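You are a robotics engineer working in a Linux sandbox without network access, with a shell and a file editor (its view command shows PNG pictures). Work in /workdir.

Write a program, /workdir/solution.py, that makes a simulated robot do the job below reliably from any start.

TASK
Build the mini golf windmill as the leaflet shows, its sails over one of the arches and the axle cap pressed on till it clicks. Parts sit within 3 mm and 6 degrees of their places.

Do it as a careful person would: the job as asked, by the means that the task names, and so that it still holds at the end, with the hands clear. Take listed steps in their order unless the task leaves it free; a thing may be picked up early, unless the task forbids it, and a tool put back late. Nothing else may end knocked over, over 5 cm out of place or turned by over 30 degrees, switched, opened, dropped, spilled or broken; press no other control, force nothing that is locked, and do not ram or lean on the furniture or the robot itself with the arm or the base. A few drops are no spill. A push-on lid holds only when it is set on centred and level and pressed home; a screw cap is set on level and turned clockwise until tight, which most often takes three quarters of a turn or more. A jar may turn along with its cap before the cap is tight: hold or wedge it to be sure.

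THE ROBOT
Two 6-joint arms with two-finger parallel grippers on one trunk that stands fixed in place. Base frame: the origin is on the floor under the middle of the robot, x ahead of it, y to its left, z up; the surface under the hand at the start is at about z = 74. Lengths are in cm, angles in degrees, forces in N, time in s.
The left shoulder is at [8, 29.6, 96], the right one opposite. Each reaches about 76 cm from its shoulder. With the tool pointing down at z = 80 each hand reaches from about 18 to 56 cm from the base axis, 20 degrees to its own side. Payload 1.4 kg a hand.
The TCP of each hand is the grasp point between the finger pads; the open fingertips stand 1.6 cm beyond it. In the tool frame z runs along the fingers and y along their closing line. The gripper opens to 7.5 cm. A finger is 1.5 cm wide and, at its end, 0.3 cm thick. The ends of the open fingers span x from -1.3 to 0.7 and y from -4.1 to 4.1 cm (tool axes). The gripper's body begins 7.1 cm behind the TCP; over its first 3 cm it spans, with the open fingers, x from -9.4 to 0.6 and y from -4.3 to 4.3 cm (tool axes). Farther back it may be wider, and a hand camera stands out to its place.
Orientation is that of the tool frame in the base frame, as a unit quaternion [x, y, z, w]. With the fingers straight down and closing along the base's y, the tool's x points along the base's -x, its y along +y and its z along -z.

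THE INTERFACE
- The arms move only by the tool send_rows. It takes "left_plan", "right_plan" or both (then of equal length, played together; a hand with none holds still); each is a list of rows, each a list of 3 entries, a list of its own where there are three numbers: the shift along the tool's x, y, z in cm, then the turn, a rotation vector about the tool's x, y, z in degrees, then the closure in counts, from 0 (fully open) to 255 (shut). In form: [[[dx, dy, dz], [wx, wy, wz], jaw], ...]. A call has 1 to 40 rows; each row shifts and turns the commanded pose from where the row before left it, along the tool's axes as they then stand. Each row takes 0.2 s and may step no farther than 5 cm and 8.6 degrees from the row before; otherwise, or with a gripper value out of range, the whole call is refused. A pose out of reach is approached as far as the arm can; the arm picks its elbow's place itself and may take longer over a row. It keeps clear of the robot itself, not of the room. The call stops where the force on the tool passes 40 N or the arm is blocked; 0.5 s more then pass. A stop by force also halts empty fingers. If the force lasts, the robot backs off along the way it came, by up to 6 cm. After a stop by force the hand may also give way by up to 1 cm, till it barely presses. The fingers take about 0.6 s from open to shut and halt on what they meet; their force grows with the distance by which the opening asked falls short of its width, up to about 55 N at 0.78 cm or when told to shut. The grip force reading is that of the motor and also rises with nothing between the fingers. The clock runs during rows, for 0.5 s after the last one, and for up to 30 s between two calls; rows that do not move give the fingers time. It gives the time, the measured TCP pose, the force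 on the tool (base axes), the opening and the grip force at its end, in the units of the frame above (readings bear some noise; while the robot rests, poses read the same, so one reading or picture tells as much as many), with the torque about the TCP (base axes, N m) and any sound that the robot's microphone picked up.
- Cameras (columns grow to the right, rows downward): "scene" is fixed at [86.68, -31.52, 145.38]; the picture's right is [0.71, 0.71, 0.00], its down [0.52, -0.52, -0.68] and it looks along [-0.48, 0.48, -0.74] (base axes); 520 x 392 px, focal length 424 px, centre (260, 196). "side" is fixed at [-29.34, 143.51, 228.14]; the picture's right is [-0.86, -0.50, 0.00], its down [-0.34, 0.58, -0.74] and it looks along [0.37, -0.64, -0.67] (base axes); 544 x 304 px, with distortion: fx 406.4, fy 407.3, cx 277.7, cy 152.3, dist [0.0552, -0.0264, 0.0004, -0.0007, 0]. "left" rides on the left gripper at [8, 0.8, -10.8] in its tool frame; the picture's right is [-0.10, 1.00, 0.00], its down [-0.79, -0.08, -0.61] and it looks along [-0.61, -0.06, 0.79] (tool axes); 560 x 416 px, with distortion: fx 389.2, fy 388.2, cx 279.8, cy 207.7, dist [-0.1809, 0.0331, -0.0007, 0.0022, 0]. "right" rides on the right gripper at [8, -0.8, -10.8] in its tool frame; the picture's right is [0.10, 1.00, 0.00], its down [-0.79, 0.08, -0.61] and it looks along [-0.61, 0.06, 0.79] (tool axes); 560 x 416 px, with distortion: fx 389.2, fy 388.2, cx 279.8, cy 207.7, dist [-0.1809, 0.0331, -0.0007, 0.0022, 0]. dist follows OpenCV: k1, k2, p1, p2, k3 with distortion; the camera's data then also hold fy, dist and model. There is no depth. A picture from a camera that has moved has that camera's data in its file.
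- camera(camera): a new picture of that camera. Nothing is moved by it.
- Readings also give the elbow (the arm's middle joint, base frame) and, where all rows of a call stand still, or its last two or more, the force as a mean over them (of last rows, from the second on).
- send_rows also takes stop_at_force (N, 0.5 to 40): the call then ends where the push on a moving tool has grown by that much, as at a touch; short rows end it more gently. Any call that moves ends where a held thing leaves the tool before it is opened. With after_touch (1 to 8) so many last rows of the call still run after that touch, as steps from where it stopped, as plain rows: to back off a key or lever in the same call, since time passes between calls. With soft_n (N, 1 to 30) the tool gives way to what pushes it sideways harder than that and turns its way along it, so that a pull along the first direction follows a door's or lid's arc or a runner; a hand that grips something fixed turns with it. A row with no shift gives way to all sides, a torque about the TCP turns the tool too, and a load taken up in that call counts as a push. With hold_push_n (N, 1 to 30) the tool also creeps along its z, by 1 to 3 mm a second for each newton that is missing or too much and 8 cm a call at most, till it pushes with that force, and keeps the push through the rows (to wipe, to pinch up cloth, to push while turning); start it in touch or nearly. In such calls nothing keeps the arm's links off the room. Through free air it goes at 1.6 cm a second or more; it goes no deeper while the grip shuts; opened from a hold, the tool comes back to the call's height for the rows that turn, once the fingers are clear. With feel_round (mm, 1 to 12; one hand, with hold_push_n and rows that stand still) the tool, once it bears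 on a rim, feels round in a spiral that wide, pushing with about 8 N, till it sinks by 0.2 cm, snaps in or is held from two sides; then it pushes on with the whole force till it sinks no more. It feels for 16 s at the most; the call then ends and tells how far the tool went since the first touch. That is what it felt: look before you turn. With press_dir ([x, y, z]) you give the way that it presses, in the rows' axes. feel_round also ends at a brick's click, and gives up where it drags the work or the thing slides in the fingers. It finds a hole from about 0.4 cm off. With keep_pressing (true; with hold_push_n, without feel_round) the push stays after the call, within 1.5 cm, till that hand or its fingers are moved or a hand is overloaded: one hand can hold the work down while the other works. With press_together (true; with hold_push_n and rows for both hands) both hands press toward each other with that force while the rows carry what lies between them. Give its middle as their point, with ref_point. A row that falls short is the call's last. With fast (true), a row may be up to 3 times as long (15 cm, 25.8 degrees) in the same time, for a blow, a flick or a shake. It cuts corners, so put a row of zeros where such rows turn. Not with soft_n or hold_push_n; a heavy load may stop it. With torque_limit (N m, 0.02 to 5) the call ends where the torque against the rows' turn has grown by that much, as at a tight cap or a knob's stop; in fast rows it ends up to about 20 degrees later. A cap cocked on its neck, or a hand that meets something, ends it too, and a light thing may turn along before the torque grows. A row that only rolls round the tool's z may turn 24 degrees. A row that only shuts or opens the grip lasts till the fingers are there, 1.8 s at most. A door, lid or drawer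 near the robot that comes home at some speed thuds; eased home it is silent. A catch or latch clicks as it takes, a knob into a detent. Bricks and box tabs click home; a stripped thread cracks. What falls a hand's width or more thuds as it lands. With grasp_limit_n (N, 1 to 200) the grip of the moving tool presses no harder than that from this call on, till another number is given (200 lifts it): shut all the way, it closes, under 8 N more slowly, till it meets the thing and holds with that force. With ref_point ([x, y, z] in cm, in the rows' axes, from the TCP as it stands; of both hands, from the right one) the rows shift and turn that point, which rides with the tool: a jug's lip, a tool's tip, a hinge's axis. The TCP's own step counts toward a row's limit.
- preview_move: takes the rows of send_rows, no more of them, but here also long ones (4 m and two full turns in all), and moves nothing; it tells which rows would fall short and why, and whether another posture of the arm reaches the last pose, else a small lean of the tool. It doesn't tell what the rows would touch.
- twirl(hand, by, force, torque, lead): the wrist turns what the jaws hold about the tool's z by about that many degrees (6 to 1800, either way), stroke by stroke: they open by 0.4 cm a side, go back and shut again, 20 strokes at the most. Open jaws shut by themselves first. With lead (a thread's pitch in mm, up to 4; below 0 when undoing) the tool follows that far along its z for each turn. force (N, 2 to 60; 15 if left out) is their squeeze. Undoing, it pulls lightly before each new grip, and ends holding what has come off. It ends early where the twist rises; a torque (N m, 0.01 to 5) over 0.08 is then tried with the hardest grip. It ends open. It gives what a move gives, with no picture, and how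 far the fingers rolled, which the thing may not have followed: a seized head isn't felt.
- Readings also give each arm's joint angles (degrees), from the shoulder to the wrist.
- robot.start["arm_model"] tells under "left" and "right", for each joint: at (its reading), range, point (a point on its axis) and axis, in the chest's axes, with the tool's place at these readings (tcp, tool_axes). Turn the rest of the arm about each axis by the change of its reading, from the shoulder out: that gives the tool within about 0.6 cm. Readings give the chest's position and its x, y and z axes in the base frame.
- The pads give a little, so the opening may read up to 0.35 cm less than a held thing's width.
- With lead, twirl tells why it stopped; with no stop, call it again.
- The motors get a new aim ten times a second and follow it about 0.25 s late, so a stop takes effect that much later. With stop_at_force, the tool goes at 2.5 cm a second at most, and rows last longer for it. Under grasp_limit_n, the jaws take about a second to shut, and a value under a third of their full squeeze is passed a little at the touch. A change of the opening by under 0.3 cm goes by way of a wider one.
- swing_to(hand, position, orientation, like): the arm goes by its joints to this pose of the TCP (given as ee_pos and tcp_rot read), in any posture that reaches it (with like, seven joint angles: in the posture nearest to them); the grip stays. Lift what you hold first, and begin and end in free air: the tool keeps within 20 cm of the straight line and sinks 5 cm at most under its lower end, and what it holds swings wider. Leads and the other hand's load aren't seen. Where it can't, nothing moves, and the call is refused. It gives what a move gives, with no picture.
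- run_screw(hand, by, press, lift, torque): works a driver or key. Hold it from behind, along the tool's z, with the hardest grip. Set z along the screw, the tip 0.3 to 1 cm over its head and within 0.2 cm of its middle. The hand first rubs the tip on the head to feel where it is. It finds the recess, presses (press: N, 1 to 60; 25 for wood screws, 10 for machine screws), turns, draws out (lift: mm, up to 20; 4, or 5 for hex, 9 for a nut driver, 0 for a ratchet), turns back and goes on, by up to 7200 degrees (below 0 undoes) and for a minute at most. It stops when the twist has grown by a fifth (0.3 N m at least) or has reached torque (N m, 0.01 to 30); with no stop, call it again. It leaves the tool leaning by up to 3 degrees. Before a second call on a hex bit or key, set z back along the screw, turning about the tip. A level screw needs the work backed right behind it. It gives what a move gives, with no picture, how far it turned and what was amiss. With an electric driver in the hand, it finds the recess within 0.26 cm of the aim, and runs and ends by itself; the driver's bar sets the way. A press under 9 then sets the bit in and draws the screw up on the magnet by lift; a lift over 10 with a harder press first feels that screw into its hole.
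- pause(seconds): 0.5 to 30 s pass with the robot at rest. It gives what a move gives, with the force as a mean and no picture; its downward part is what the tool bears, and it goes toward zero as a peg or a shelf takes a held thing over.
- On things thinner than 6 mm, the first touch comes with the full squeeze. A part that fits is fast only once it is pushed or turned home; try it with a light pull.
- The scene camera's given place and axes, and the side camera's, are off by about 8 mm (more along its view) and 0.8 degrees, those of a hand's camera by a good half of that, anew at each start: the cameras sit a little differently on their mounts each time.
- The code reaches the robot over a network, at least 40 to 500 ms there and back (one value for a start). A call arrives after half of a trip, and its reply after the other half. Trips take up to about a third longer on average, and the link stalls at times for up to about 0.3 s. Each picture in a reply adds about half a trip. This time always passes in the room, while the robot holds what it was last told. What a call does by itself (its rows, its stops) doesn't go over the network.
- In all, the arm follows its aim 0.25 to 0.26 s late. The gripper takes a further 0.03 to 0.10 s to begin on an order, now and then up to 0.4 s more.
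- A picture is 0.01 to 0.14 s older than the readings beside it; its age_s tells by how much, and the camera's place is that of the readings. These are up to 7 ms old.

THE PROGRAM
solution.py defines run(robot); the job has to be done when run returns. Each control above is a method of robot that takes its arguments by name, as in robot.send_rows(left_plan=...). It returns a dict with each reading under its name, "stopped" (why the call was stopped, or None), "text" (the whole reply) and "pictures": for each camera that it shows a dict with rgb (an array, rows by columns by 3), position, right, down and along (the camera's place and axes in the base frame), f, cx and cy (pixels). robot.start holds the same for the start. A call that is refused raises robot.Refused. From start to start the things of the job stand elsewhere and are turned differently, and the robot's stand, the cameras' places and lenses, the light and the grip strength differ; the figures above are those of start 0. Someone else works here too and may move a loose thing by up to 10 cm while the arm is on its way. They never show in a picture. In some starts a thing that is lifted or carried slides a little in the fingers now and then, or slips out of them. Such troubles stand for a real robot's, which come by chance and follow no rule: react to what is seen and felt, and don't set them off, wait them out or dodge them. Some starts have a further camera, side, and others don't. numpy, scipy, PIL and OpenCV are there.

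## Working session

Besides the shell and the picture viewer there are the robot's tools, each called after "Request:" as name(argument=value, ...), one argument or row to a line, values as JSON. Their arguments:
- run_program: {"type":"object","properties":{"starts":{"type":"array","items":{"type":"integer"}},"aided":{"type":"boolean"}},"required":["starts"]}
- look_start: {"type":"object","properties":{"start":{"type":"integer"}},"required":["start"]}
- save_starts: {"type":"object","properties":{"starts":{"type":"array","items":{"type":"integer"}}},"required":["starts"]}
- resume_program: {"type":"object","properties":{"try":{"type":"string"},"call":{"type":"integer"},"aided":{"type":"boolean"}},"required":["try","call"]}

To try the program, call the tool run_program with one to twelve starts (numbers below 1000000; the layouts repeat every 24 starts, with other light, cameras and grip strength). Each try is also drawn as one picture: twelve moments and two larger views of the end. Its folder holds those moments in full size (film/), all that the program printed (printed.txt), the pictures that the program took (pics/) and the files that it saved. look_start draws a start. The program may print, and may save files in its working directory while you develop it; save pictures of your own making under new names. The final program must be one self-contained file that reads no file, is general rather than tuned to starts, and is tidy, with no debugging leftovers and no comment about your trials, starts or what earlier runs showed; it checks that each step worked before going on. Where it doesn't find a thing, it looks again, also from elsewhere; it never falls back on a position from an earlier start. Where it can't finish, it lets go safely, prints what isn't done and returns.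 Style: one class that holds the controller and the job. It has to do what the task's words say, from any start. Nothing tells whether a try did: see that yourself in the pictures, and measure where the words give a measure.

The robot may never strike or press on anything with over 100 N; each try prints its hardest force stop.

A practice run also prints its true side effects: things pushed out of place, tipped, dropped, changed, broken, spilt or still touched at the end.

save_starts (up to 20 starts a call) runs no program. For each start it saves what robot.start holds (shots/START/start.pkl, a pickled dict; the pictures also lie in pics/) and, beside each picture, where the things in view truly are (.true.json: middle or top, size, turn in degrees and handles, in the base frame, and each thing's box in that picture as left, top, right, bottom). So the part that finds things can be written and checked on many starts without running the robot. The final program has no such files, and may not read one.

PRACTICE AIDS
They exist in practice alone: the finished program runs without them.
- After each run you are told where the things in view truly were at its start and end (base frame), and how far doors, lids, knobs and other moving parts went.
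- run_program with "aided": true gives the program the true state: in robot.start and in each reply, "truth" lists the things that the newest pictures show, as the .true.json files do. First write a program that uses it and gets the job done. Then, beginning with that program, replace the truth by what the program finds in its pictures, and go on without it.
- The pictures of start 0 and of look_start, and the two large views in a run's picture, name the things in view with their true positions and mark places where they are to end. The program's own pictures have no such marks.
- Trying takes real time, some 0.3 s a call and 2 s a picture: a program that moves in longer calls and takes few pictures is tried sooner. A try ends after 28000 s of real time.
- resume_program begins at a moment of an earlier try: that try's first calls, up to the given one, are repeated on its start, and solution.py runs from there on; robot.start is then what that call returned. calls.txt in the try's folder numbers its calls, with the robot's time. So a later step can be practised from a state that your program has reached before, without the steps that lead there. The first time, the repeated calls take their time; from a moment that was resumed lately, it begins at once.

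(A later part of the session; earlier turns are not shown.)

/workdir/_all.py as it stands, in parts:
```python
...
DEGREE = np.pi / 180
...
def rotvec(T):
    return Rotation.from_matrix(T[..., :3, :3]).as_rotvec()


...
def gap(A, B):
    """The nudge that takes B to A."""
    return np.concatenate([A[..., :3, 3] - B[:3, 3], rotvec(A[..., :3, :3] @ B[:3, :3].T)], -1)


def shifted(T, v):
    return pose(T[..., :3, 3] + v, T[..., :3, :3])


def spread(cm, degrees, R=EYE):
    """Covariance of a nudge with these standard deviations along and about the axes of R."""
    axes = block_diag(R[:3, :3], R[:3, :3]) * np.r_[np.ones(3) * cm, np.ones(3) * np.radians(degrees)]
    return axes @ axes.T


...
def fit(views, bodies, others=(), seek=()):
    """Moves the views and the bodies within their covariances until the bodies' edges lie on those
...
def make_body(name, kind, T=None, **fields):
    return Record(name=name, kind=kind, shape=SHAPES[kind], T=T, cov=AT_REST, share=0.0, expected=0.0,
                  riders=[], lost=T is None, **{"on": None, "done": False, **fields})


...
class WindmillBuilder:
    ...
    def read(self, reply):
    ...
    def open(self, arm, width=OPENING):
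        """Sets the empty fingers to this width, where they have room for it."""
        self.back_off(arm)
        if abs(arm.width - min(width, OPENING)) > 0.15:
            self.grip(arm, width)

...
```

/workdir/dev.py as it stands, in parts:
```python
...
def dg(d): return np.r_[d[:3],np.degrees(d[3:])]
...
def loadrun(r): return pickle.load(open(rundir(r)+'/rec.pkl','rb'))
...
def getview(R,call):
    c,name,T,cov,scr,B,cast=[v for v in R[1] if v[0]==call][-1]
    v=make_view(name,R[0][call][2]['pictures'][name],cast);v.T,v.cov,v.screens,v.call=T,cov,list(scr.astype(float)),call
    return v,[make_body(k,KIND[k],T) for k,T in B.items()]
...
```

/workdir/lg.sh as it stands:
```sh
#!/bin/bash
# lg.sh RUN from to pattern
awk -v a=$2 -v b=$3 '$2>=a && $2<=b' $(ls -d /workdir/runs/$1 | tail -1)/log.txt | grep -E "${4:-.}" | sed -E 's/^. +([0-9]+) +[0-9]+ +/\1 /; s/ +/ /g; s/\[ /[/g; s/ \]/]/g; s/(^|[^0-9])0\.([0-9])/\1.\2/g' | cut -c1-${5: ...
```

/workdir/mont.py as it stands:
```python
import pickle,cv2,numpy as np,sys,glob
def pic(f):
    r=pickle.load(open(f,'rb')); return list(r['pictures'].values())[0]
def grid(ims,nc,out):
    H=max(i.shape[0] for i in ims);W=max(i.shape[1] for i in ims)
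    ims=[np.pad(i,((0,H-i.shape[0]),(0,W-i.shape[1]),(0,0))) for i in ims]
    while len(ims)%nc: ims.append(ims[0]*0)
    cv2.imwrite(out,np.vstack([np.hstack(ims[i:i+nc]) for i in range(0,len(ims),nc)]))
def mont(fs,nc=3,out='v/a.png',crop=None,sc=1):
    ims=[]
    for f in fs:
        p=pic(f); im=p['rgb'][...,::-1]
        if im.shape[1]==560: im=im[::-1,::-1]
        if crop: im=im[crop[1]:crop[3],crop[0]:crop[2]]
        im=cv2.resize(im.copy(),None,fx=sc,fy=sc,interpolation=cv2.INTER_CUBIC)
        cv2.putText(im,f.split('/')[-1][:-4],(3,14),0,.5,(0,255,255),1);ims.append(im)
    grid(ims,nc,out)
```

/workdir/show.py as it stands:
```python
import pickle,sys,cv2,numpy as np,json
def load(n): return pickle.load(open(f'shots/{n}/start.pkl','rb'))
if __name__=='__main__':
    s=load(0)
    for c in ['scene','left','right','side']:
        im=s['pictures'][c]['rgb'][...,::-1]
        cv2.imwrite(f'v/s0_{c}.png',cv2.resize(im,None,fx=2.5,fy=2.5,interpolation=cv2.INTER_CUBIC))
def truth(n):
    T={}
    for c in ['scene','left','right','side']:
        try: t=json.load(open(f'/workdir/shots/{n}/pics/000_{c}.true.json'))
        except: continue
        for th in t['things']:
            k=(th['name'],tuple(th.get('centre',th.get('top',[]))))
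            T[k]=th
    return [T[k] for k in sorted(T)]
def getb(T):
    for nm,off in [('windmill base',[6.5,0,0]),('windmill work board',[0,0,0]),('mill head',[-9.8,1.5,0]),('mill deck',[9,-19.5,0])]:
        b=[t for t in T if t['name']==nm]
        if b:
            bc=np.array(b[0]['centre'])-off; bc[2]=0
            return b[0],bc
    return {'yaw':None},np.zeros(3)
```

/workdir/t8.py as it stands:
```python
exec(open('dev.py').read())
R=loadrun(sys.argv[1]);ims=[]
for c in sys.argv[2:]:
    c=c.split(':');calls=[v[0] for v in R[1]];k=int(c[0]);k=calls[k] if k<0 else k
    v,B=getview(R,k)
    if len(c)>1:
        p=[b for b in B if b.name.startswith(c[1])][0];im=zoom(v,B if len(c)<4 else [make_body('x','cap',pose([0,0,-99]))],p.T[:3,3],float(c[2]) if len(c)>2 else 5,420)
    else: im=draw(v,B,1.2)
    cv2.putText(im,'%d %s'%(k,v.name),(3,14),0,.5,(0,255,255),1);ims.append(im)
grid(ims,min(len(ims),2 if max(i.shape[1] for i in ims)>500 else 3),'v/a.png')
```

View /workdir/v/a.png

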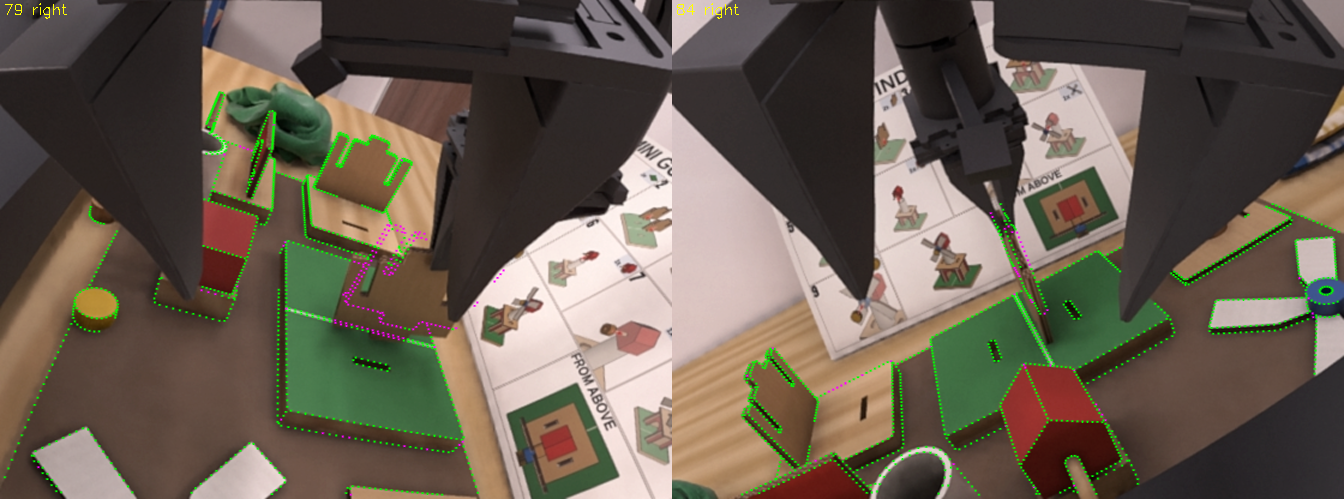

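```bash
cd /workdir && cat dev.py | head -60; python3 - <<'E'
exec(open('dev.py').read())
R=loadrun('032_start108')
vs=[getview(R,k) for k in (79,84,88)]
B=vs[0][1];p=[b for b in B if b.name=='first plain wall'][0];T0=p.T
best=[]
for dx in (0,1.5,3):
  for dz in (0,-1,-2):
    t=make_body('t',p.kind,shifted(T0,np.array([dx,0,dz])))
    for _ in range(3):
        t.cov=spread([.8,.2,.8],[2,6,2]);fit([Record(**vars(v[0])) for v in vs],[t],[b for b in B if b is not p],seek=[t])
    print(dx,dz,round(t.share,2),t.expected,dg(gap(t.T,T0)),t.T[:3,3],rotvec(t.T)/DEGREE)
E
python3 t8.py 032_start108 53 62 102
```

```text
import pickle,glob,time,sys,os
_s=''.join(open(f).read() for f in sorted(glob.glob('/workdir/src/*.py')));open('/workdir/_all.py','w').write(_s);exec(compile(_s,'/workdir/_all.py','exec'))
from mont import grid,pic
from show import load,truth,getb
np.set_printoptions(precision=2,suppress=True,linewidth=170)
def rgb_of(v): return np.clip(v.level**2-20,0,255)
def draw(v,bodies,sc=2,crop=None,others=(),gain=1.,pad=12):
    im=cv2.resize(np.clip(rgb_of(v)[...,::-1]*gain,0,255).astype(np.uint8),None,fx=sc,fy=sc,interpolation=cv2.INTER_CUBIC)
    e=find_edges(v,list(bodies),others,3); a,s=match(e.offset,e.strength,np.zeros(len(e.points)),1.5)
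    for p,k in zip(e.pixels,s):
        cv2.circle(im,tuple((((p+.5)*sc-.5)*16).astype(int)),14 if sc>1.2 else 8,(0,255,0) if k>.15 else (255,0,255),-1,cv2.LINE_AA,4)
    if isinstance(crop,str):
        if len(e.pixels): lo=np.maximum(e.pixels.min(0)-pad,0);hi=e.pixels.max(0)+pad; crop=[*lo,*hi]
        else: crop=None
    if crop is not None: c=np.maximum(np.array(crop)*sc,0).astype(int); im=im[c[1]:c[3],c[0]:c[2]]
    return im[::-1,::-1].copy() if v.size[0]==560 else im
def around(v,p,r):
    c=project(v,np.array(p,float));k=r*v.focal[0]/norm(p-v.T[:3,3]);return [*(c-k),*(c+k)],k
def zoom(v,bodies,p,r,size=400,**kw):
    cr,k=around(v,np.array(p,float),r);im=draw(v,bodies,min(size/2/k,8),cr,**kw)
    return im if im.size else np.zeros((10,10,3),np.uint8)
def rectify(v,o,u,w,ur,wr,res=40):
    a=np.arange(ur[0],ur[1],1/res);b=np.arange(wr[1],wr[0],-1/res)
    P=np.array(o,float)+a[None,:,None]*u+b[:,None,None]*w
    im=np.clip(sample(rgb_of(v),project(v,P))*1.4,0,255).astype(np.uint8)[...,::-1].copy()
    for i in range(int(np.ceil(ur[0])),int(ur[1])+1):
        for j in range(int(np.ceil(wr[0])),int(wr[1])+1):
            cv2.circle(im,(round((i-ur[0])*res),round((wr[1]-j)*res)),3 if i==0 and j==0 else 1,(255,255,0),-1)
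    return im
def dg(d): return np.r_[d[:3],np.degrees(d[3:])]
exec(open('/workdir/dbg.py').read())
class Still:
    Refused=ValueError
    def __init__(s,st): s.start=st
    def camera(s,camera): return s.start
class Replay:
    Refused=ValueError
    def __init__(s,rec): s.rec=rec;s.start=rec[0][2];s.i=0
    def __getattr__(s,k):
        def f(**kw):
            s.i+=1;_L.n=s.i;r=s.rec[s.i];assert r[0]==k,(s.i,r[0],k)
            if isinstance(r[2],str): raise s.Refused(r[2])
            return r[2]
        return f
def rundir(r): return sorted(glob.glob('/workdir/runs/%s'%r))[-1]
def loadrun(r): return pickle.load(open(rundir(r)+'/rec.pkl','rb'))
KIND={p.name:p.kind for p in make_kit()};KIND['board']='board'
def getview(R,call):
    c,name,T,cov,scr,B,cast=[v for v in R[1] if v[0]==call][-1]
    v=make_view(name,R[0][call][2]['pictures'][name],cast);v.T,v.cov,v.screens,v.call=T,cov,list(scr.astype(float)),call
    return v,[make_body(k,KIND[k],T) for k,T in B.items()]
def state(path):
    b=WindmillBuilder.__new__(WindmillBuilder);_restore(b,glob.glob('/workdir/runs/'+path)[0]);return b
0 0 0.91 205.41382910184777 [  0.3    0.55  -2.27   1.05 -10.66  -1.59] [ 8.   -0.93  3.85] [  5.91 -13.78  -1.75]
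0 -1 0.91 205.40929472058457 [  0.3    0.55  -2.27   1.08 -10.65  -1.6 ] [ 8.   -0.93  3.85] [  5.93 -13.77  -1.76]
0 -2 0.91 205.41005153782325 [  0.3    0.55  -2.27   1.08 -10.65  -1.6 ] [ 8.   -0.93  3.85] [  5.93 -13.77  -1.76]
1.5 0 0.6 182.5822738291604 [ 1.81 -0.17 -1.23 -2.65 -8.22 -3.66] [ 9.51 -1.65  4.89] [  2.15 -11.43  -3.82]
1.5 -1 0.64 176.19892935700605 [  1.93  -0.21  -0.54  -2.57 -11.28  -4.11] [ 9.63 -1.69  5.58] [  2.22 -14.51  -4.15]
1.5 -2 0.91 205.4135711176478 [  0.3    0.55  -2.27   1.08 -10.65  -1.6 ] [ 8.   -0.93  3.85] [  5.94 -13.77  -1.76]
3 0 0.64 173.2473781390212 [  2.04  -0.24  -0.09  -2.75 -14.65  -4.33] [ 9.74 -1.72  6.03] [  2.04 -17.9   -4.21]
3 -1 0.57 156.12804575127205 [ 5.64 -0.08 -1.04 -0.67 -1.92  0.05] [13.35 -1.56  5.08] [ 4.2  -4.98 -0.44]
3 -2 0.52 159.87161803234378 [ 3.05 -0.17 -3.39 -1.14 19.81 -1.92] [10.75 -1.65  2.73] [ 3.51 16.65 -3.3 ]
```

View /workdir/v/a.png

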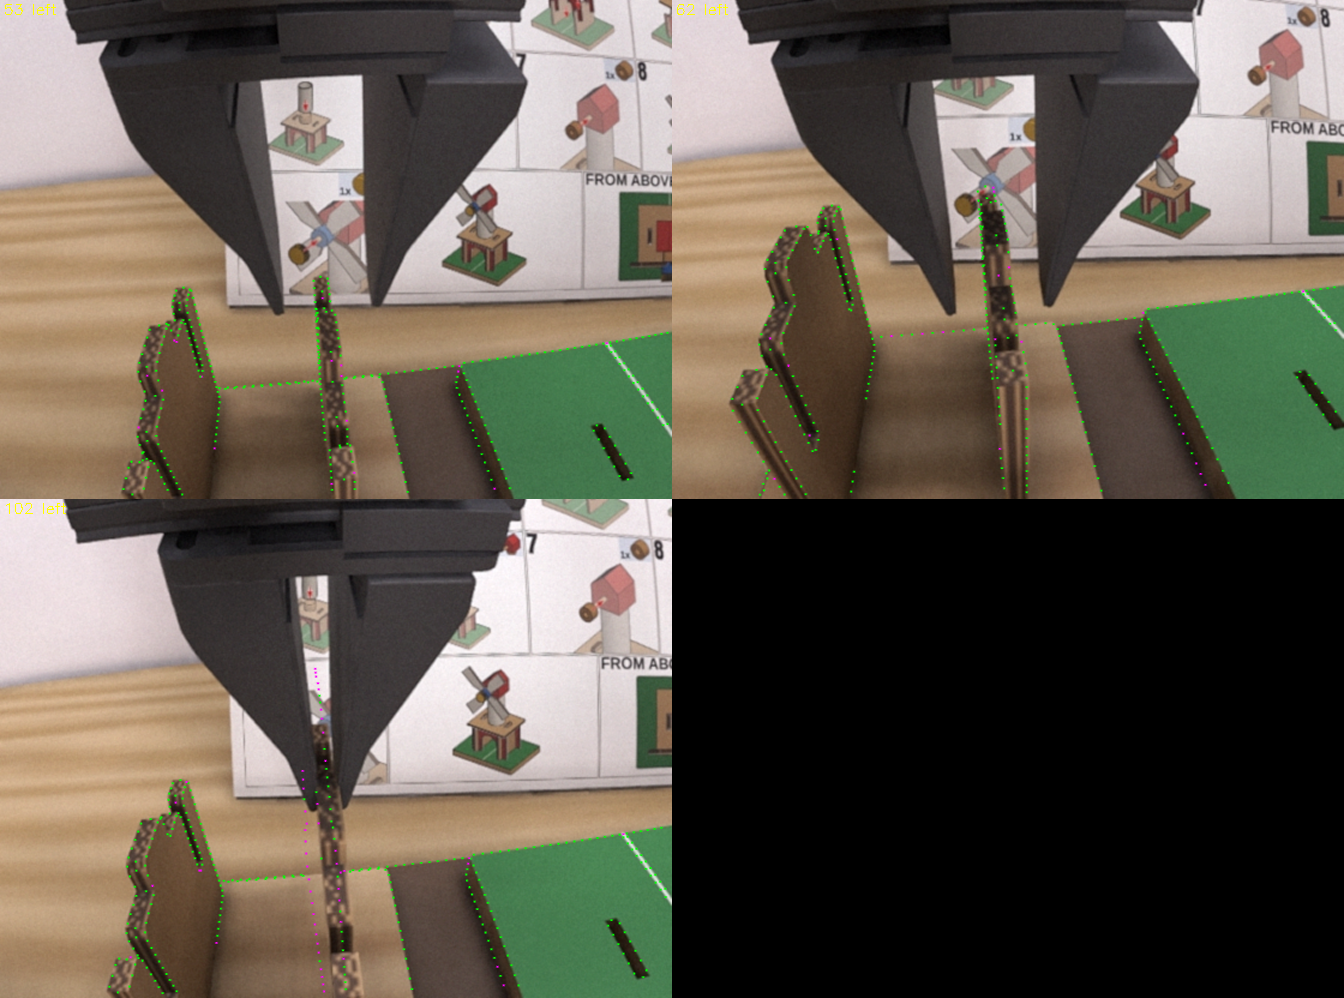

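```bash
cd /workdir && ./lg.sh 032_start108 606 648 'plan|travel|TROUBLE|PREV|grip|confirm|look|hints|FOUND' 220; grep PREVIEW runs/032_start108/log.txt | cut -c1-250; python3 t8.py 032_start108 $(./lg.sh 032_start108 606 627 'look' | sed 's/.*#//' | head -4)
```

```text
606 look left .93 of 264 [-.07 -0. .02 -.04 .09 -.13] #605
606 look right .92 of 228 [-0. 0. -0. .07 .07 -0.] #606
607 plan spacer left 1.58 = .75 + .43 best .72 .29 [0. 0. .06] [-.34 0. -.94]
607 plan spacer right 1.85 = 1.11 + .34 best 1.11 .27 [0. 0. .06] [-.34 0. -.94]
608 travel right 1.8 1 18 [-10. -5. 100. 62. 0. 0.] [1.55 -44.02 28.56]
611 travel left 1.8 4 27 [-28.95 26.8 129.54 42.73 10.26 -26.6] [-14.29 8.13 4.55]
614 look left .97 of 262 [.11 .05 -.07 -.08 -.04 .05] #614
614 confirm spacer 1.00/26 [-16.81 8.12 .84] 
622 look left .00 of 0 [0. 0. 0. 0. 0. 0.] #622
622 confirm spacer .00/0 [-16.81 8.12 .84] 
627 look left .00 of 0 [0. 0. 0. 0. 0. 0.] #624
627 look right 1.00 of 19 [0. .01 0. .02 -.02 .02] #625
627 look scene .85 of 403 [.07 .09 .02 -.03 .07 -0.] #626
627 look side .91 of 424 [.17 .07 -.13 .01 .11 .07] #627
627 confirm spacer .00/7 [-16.81 8.12 .84] 
627 TROUBLE the spacer isn't seen where it was
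631 travel left 1.8 2 17 [-20.96 -15.45 132.94 68.39 18.86 -92.89] [-14.95 5.97 19.7]
634 look left .98 of 419 [-.02 -.03 .04 -.13 -.03 .03] #634
635 travel left 1.8 1 3 [-17.22 -16.48 135.9 66.78 20.37 -88.09] [-15.19 6.83 19.05]
638 look left .97 of 393 [-.08 -.05 .01 .03 .14 -.05] #638
639 PREVIEW left hand would fall short: row 19, 20, 21, 22, 24, 25, 26, 27 (row 19: the arm would meet the robot's body; short by .4 cm and 6.0 degrees; another posture of the arm reaches the last pose)
640 PREVIEW left hand would fall short: row 19, 20, 21, 22, 24, 25, 26, 27 (row 19: the arm would meet the robot's body; short by .4 cm and 6.0 degrees; another posture of the arm reaches the last pose)
641 PREVIEW left hand would fall short: row 19, 20, 21, 22, 24, 25, 26, 27 (row 19: the arm would meet the robot's body; short by .4 cm and 6.0 degrees; another posture of the arm reaches the last pose)
642 PREVIEW left hand would fall short: row 19, 20, 21, 22, 24, 25, 26, 27 (row 19: the arm would meet the robot's body; short by .4 cm and 6.0 degrees; another posture of the arm reaches the last pose)
643 PREVIEW left hand would fall short: row 19, 20, 21, 22, 24, 25, 26, 27 (row 19: the arm would meet the robot's body; short by .4 cm and 6.0 degrees; another posture of the arm reaches the last pose)
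644 PREVIEW left hand would fall short: row 19, 20, 21, 22, 24, 25, 26, 27 (row 19: the arm would meet the robot's body; short by .4 cm and 6.0 degrees; another posture of the arm reaches the last pose)
645 PREVIEW left hand would fall short: row 19, 20, 21, 22, 24, 25, 26, 27 (row 19: the arm would meet the robot's body; short by .4 cm and 6.0 degrees; another posture of the arm reaches the last pose)
646 PREVIEW left hand would fall short: row 19, 20, 21, 22, 24, 25, 26, 27 (row 19: the arm would meet the robot's body; short by .4 cm and 6.0 degrees; another posture of the arm reaches the last pose)
646 hints spacer | [-16.8 8.1 .9] .98/45
646 FOUND spacer [-16.84 8.08 .94] [-.02 0. 1.] True
646 plan spacer left inf = inf + inf best inf .29 [0. 0. .29] [0. 0. -1.]
646 plan spacer right inf = inf + inf best inf .27 [0. 0. .29] [0. 0. -1.]
646 TROUBLE no hand can take the spacer to its place
648 travel left 1.8 1 11 [-44.97 -2.51 108.28 55.97 -8.43 -88.56] [-5.53 -3.99 24.27]
1   80    23 PREVIEW right hand would fall short: row 18, 19 (row 18: the arm would meet the other arm; short by 0.7 cm and 3.0 degrees; another posture of the arm reaches the last pose)
1  639    50 PREVIEW left hand would fall short: row 19, 20, 21, 22, 24, 25, 26, 27 (row 19: the arm would meet the robot's body; short by 0.4 cm and 6.0 degrees; another posture of the arm reaches the last pose)
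1  640    50 PREVIEW left hand would fall short: row 19, 20, 21, 22, 24, 25, 26, 27 (row 19: the arm would meet the robot's body; short by 0.4 cm and 6.0 degrees; another posture of the arm reaches the last pose)
1  641    50 PREVIEW left hand would fall short: row 19, 20, 21, 22, 24, 25, 26, 27 (row 19: the arm would meet the robot's body; short by 0.4 cm and 6.0 degrees; another posture of the arm reaches the last pose)
1  642    50 PREVIEW left hand would fall short: row 19, 20, 21, 22, 24, 25, 26, 27 (row 19: the arm would meet the robot's body; short by 0.4 cm and 6.0 degrees; another posture of the arm reaches the last pose)
1  643    50 PREVIEW left hand would fall short: row 19, 20, 21, 22, 24, 25, 26, 27 (row 19: the arm would meet the robot's body; short by 0.4 cm and 6.0 degrees; another posture of the arm reaches the last pose)
1  644    50 PREVIEW left hand would fall short: row 19, 20, 21, 22, 24, 25, 26, 27 (row 19: the arm would meet the robot's body; short by 0.4 cm and 6.0 degrees; another posture of the arm reaches the last pose)
1  645    50 PREVIEW left hand would fall short: row 19, 20, 21, 22, 24, 25, 26, 27 (row 19: the arm would meet the robot's body; short by 0.4 cm and 6.0 degrees; another posture of the arm reaches the last pose)
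1  646    50 PREVIEW left hand would fall short: row 19, 20, 21, 22, 24, 25, 26, 27 (row 19: the arm would meet the robot's body; short by 0.4 cm and 6.0 degrees; another posture of the arm reaches the last pose)
```

View /workdir/v/a.png

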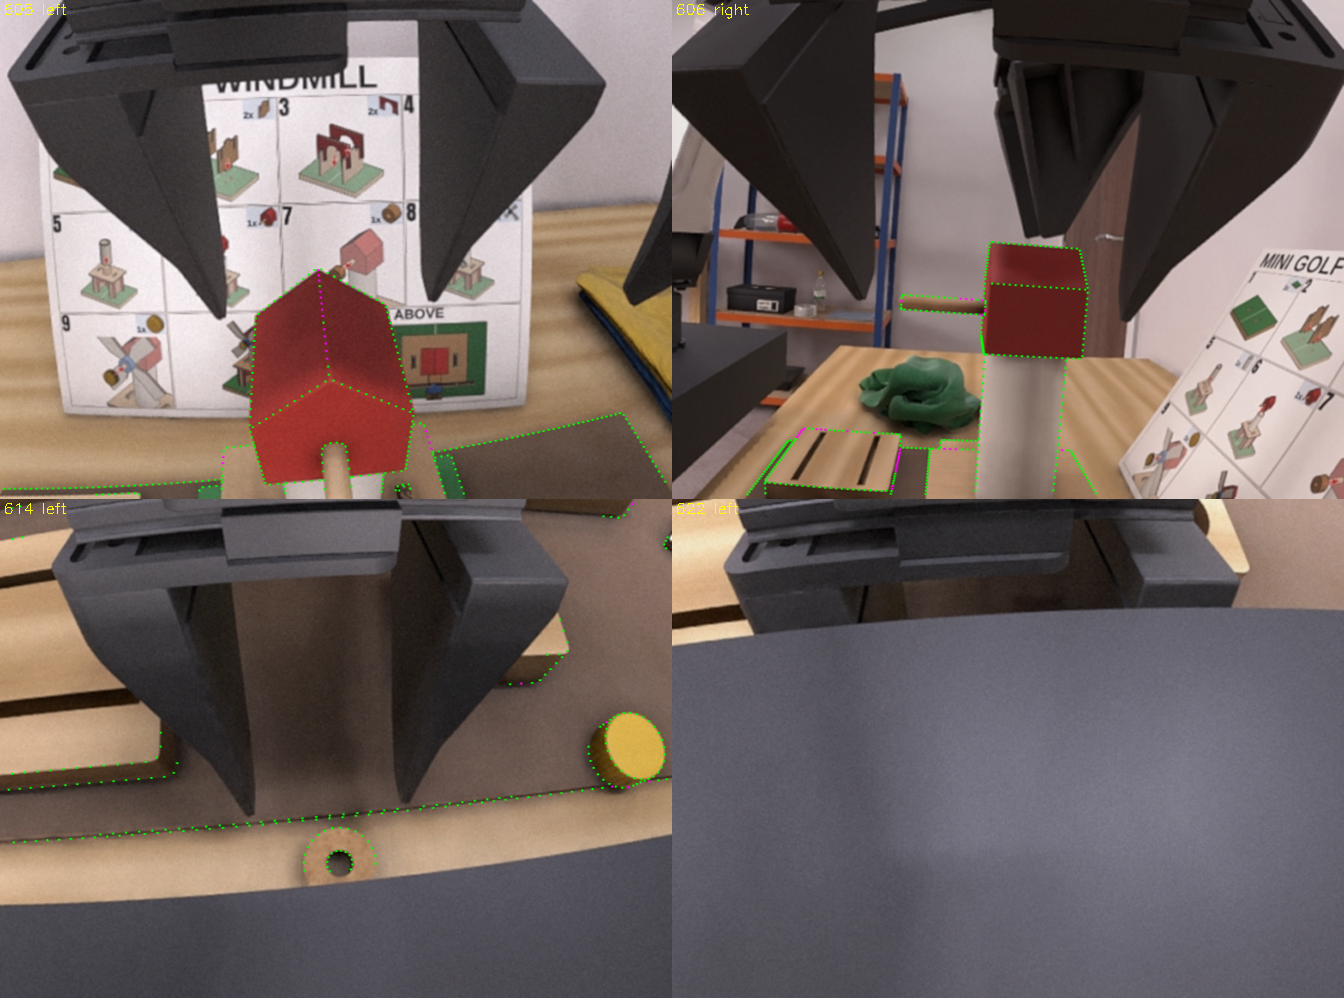

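```bash
cd /workdir && grep -H PREVIEW runs/0[23]*/log.txt | sed -E 's/runs\/(.*)\/log.txt:1 +([0-9]+) +[0-9]+ PREVIEW (left|right) hand would fall short: row ([0-9, ]*) \(row [0-9]+: /\1 \2 \3 [\4] /' | cut -c1-150 | awk '{k=$1 $3 $4 $5; if(k!=p)print; p=k}'; echo; grep -n "TROUBLE\|STATE" runs/032_start119/log.txt | cut -c1-110 | tail -14
```

```text
032_start107 293 left [21] the arm would meet the other arm; short by 0.4 cm and 0.0 degrees; another posture of the arm reaches the last pose)
032_start108 80 right [18, 19] the arm would meet the other arm; short by 0.7 cm and 3.0 degrees; another posture of the arm reaches the last pose)
032_start108 639 left [19, 20, 21, 22, 24, 25, 26, 27] the arm would meet the robot's body; short by 0.4 cm and 6.0 degrees; another posture of the ar
032_start119 813 left [8, 9] the arm would meet the robot's body; short by 1.1 cm and 3.0 degrees; no clear posture reaches the last pose from here; i

1059:1  616    45 STATE head done call 616 t 778.6
1105:1  644    47 STATE spacer call 644 t 830.0
1207:1  699    48 STATE spacer done call 699 t 885.3
1246:1  722    49 STATE sails call 722 t 936.1
1361:1  784    52 STATE sails done call 784 t 996.1
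1396:1  804    53 TROUBLE the fingers met something on their way to the cap
1397:1  804    53 STATE trouble 804 call 804 t 1029.2
1454:1  843    54 TROUBLE the fingers met something on their way to the cap
1455:1  843    54 STATE trouble 843 call 843 t 1086.5
1533:1  893    58 STATE cap again call 893 t 1181.2
1622:1  942    60 STATE cap call 942 t 1244.2
1660:1  965    61 TROUBLE the cap doesn't sit as it should
1661:1  965    61 STATE trouble 965 call 965 t 1264.9
1679:1  980    63 STATE cap done call 980 t 1299.7
```

```bash
cd /workdir && ./lg.sh 032_start119 785 804 'plan|travel|TROUBLE|PREV|grip|confirm|creep' 170; ./lg.sh 032_start119 805 893 'plan|TROUBLE|PREV|grip|confirm|MEET|meeting| end ' 170;  ./lg.sh 032_start119 893 999 'TROUBLE|PREV|measure|inspect|hints|FOUND|STRAI|sits|SOUND|touch|BARR' 200
```

```text
785 plan cap left .76 = .49 + .27 best .36 .12 [0. 0. .97] [-.17 0. -.98]
785 plan cap right .58 = .22 + .37 best .22 .07 [0. 0. 1.32] [-.64 0. -.77]
786 travel left 1.8 1 21 [10. -5. 100. 62. 0. 0.] [-8.44 26.33 28.56]
789 travel right 1.8 2 25 [69.21 62.8 59.07 20.87 -7.05 -2.94] [-17.68 18.27 4.4]
792 confirm cap 1.00/52 [-17.73 18.92 -.05] 
792 creep [-.05 -.08 -2.22 .31 -1.76 -.45] lag [-.16 -.12 -.26 -.69 .38 .59] [-2.5 -5.7 1.5]
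793 creep [.16 .31 -1.56 1.16 -1.96 -.65] lag [.06 .2 -.16 .23 -.51 .15] [.2 .1 1.7]
794 creep [.17 .17 -1.04 .52 -1.26 -.42] lag [.2 .23 -.13 .29 -.67 .04] [1.6 -.5 .9]
795 creep [-.03 .06 -.54 .32 -.82 -.36] lag [.1 .2 -.13 .44 -.79 -.16] [-1.3 -4.7 1.]
796 creep [.06 -.11 -.12 .07 -.14 -.23] lag [.16 .06 -.2 .36 -.43 -.17] [-.4 -1.1 1.2]
797 creep [-.08 .06 .11 .14 -.13 -.05] lag [.06 .16 -.1 .38 -.41 -.04] [-.1 1.5 .3]
799 confirm cap .95/52 [-17.71 18.92 -.02] 
799 creep [-.17 .08 -.52 -.07 -.95 -.64] lag [.05 .15 -.09 .38 -.41 -.04] [-.3 .8 .7]
800 creep [.01 .02 -.41 -.13 -.68 -.63] lag [.13 .13 -.22 .3 -.51 -.2] [-1.6 -5.1 3.1]
801 creep [-.04 -.05 -.36 -.33 -.42 -.56] lag [.08 .06 -.41 .12 -.26 -.15] [0. -1. 3.]
802 creep [-.16 -.25 -.31 -.82 -.2 -.52] lag [-.06 -.17 -.62 -.41 -.02 -.1] [-.3 .1 2.1]
803 creep [-.2 -.48 -.29 -1.56 .19 -.59] lag [-.2 -.55 -.85 -1.34 .43 -.15] [-.4 -.1 7.6]
804 TROUBLE the fingers met something on their way to the cap
813 PREVIEW left hand would fall short: row 8, 9 (row 8: the arm would meet the robot's body; short by 1.1 cm and 3.0 degrees; no clear posture reaches the last pose from
814 PREVIEW left hand would fall short: row 8, 9 (row 8: the arm would meet the robot's body; short by 1.1 cm and 3.0 degrees; no clear posture reaches the last pose from
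815 PREVIEW left hand would fall short: row 8, 9 (row 8: the arm would meet the robot's body; short by 1.1 cm and 3.0 degrees; no clear posture reaches the last pose from
816 PREVIEW left hand would fall short: row 8, 9 (row 8: the arm would meet the robot's body; short by 1.1 cm and 3.0 degrees; no clear posture reaches the last pose from
817 PREVIEW left hand would fall short: row 8, 9 (row 8: the arm would meet the robot's body; short by 1.1 cm and 3.0 degrees; no clear posture reaches the last pose from
818 PREVIEW left hand would fall short: row 8, 9 (row 8: the arm would meet the robot's body; short by 1.1 cm and 3.0 degrees; no clear posture reaches the last pose from
819 PREVIEW left hand would fall short: row 8, 9 (row 8: the arm would meet the robot's body; short by 1.1 cm and 3.0 degrees; no clear posture reaches the last pose from
820 PREVIEW left hand would fall short: row 8, 9 (row 8: the arm would meet the robot's body; short by 1.1 cm and 3.0 degrees; no clear posture reaches the last pose from
824 plan cap left 1.01 = .74 + .27 best .56 .12 [0. 0. .97] [-.17 0. -.98]
824 plan cap right .97 = .60 + .37 best .60 .07 [0. 0. 1.32] [-.64 0. -.77]
830 confirm cap 1.00/51 [-17.7 18.95 -.06] 
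837 confirm cap .98/53 [-17.7 18.93 -.02] 
843 TROUBLE the fingers met something on their way to the cap
871 plan cap left .98 = .71 + .27 best .55 .12 [0. 0. .97] [-.17 0. -.98]
871 plan cap right .76 = .41 + .35 best .41 .07 [0. 0. 1.32] [-.64 0. -.77]
877 confirm cap 1.00/50 [-17.72 18.95 -.05] 
884 confirm cap .98/52 [-17.7 18.91 -.02] 
887 gripped 2.69 16.6 [-.13 -.09 .05 -.87 -.45 -.96]
888 end cap [.21]
896 measure cap .97/52 .92/88 [-3.29 .04 -.49 0. .51 .31] slid [.1 .02 -.14 -.16 1. .39] on [6.69 .21 19.49] 
904 measure cap .94/56 .93/101 [-1.59 -.03 .2 .01 -.9 -.93] slid [.05 -.02 -.03 .67 -.07 -.48] on [6.71 .24 19.5] 
911 measure cap .93/55 .94/101 [-1.19 -.05 .01 .01 -.77 -.78] slid [0. .01 .01 .08 -.05 .13] on [6.72 .23 19.51] 
916 measure cap .94/57 .99/100 [-.28 -.03 .05 0. -.18 -.07] slid [.03 .01 -.03 .07 .01 .12] on [6.73 .23 19.52] 
916 touch head left .3859634189890734 [.15 -.85 -.5]
936 SOUND heard: snap
945 measure cap .96/53 .99/109 [-0. 0. .01 .03 .26 -.49] slid [-.04 0. -.01 .36 3.51 -.21] on [6.75 -.04 19.64] 
945 STRAIGHTEN cap 3.207505116615001
952 measure cap .94/53 .99/110 [-0. 0. .02 .03 .21 -.48] slid [.01 -.01 .01 .15 .04 -.13] on [6.78 -.24 19.67] 
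952 STRAIGHTEN cap 2.7865082805987713
957 measure cap .96/53 .94/119 [-.01 .01 .02 .03 .2 -.53] slid [0. .01 .01 -.02 -.06 .05] on [6.73 -.48 19.67] 
965 sits cap .98/71 [.03 .14 .73] 
965 TROUBLE the cap doesn't sit as it should
980 hints cap | [.6 .2 21.6] 1.00/81 | [-17.7 18.9 -0.] .00/0 | [.6 .2 21.6] 1.00/82 | [.6 .2 21.6] 1.00/82
980 FOUND cap [.58 .24 21.58] [1. -.01 -.05] True
992 inspect base .91/263 [-.04 -.02 .02 .28 -.4 -.07]
992 inspect first plain wall .99/46 [.08 -.02 .1 -.9 .95 1.02]
992 inspect second plain wall .97/63 [.04 .04 -.01 -.21 .22 .28]
992 inspect first arched wall .00/12 [-0. .05 -.04 .66 -.27 -1.66]
992 inspect second arched wall .91/103 [.05 .01 -.01 -.28 .37 .1]
992 inspect deck .99/272 [.1 .03 -.04 -.17 .35 -.01]
992 inspect tube .83/48 [.02 .03 -.04 -.06 .22 .44]
992 inspect head .93/94 [-.02 .07 .03 -.56 .2 -.11]
992 inspect spacer .00/7 [.17 .22 .12 -.04 -1.06 -.98]
992 inspect sails .90/597 [.01 -.01 0. .53 -.11 .3]
992 inspect cap .98/105 [.03 -.05 -.04 -1.26 -.1 .36]
```

```bash
cd /workdir && grep mount runs/032_start119/log.txt | cut -c1-120; ./lg.sh 032_start119 785 804 'look' 170; ./lg.sh 032_start119 826 843 'look|travel|creep' 170 | tail -9; ./lg.sh 032_start119 872 887 'look|travel|creep' 170 | sed -n '2,3p;10,20p'; python3 t8.py 032_start119 799 884
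```

```text
1   15     2 mount left 0.99 [-0.49 -0.27  0.46 -0.06 -0.13 -0.  ]
1   19     3 mount left 0.99 [-0.49 -0.28  0.47 -0.05 -0.15 -0.04]
1   23     3 mount left 1.0 [-0.49 -0.28  0.48 -0.06 -0.16 -0.03]
1   33     3 mount right 0.99 [ 0.02 -0.01  0.31  0.03  0.13 -0.09]
1   37     3 mount right 1.0 [ 0.01 -0.    0.3   0.06  0.15 -0.08]
1   41     3 mount right 0.99 [ 0.01 -0.    0.31  0.04  0.15 -0.05]
792 look right .95 of 229 [-.14 .03 .05 .08 .2 .27] #792
799 look right .87 of 218 [.06 -.03 -.04 .11 .13 -0.] #799
834 creep [-.06 -.04 -.11 -.26 .06 .42] lag [.2 .16 -.14 .41 -.58 .22] [-2.1 -5.2 1.6]
835 creep [-.06 -.12 -.07 -.42 .21 .55] lag [.16 .06 -.21 .21 -.41 .37] [.4 .4 1.5]
837 look right .86 of 221 [-.04 .04 .03 .01 .12 .21] #837
837 creep [-.01 -.14 -.65 -.49 .01 2.55] lag [.13 .1 -.11 .22 -.41 .37] [-.6 1. 1.3]
838 creep [-.22 -.08 -.52 -.5 .33 1.89] lag [-.08 .07 -.22 -.07 -.06 .7] [-2.7 -5.9 1.3]
839 creep [-.27 -.34 -.4 -.58 .64 1.05] lag [-.25 -.24 -.37 -.44 .41 .7] [-2.1 -6. 1.5]
840 creep [-.22 -.33 -.36 -.92 .79 .75] lag [-.31 -.38 -.58 -.97 .63 .45] [-.3 1.5 5.7]
841 creep [-.23 -.34 -.32 -1.23 1.01 .73] lag [-.42 -.55 -.78 -1.48 .91 .46] [-1.2 -.1 5.4]
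842 creep [-.19 -.35 -.27 -1.49 .99 .63] lag [-.48 -.71 -.98 -1.92 .96 .39] [-.3 .9 8.4]
874 travel right 1.8 2 31 [70.15 60.17 65.29 14.54 -4.99 -5.31] [-17.91 18.27 4.33]
877 look right .91 of 231 [.05 -.08 .03 -.03 .01 -.04] #877
884 look right .90 of 202 [-.09 .05 -.04 .11 .09 .24] #884
884 creep [.16 -.11 -.58 -.06 .06 1.64] lag [-.05 .06 -.19 .21 .08 .45] [-2.5 -5.6 1.4]
885 creep [.1 -.03 -.38 .02 .08 1.32] lag [-.02 .07 -.24 .24 .13 .68] [-1.2 -3.6 1.8]
886 creep [.11 .1 .05 .45 -.03 1.3] lag [.06 .17 -.06 .67 .02 .6] [-2.6 -5. 2.]
```

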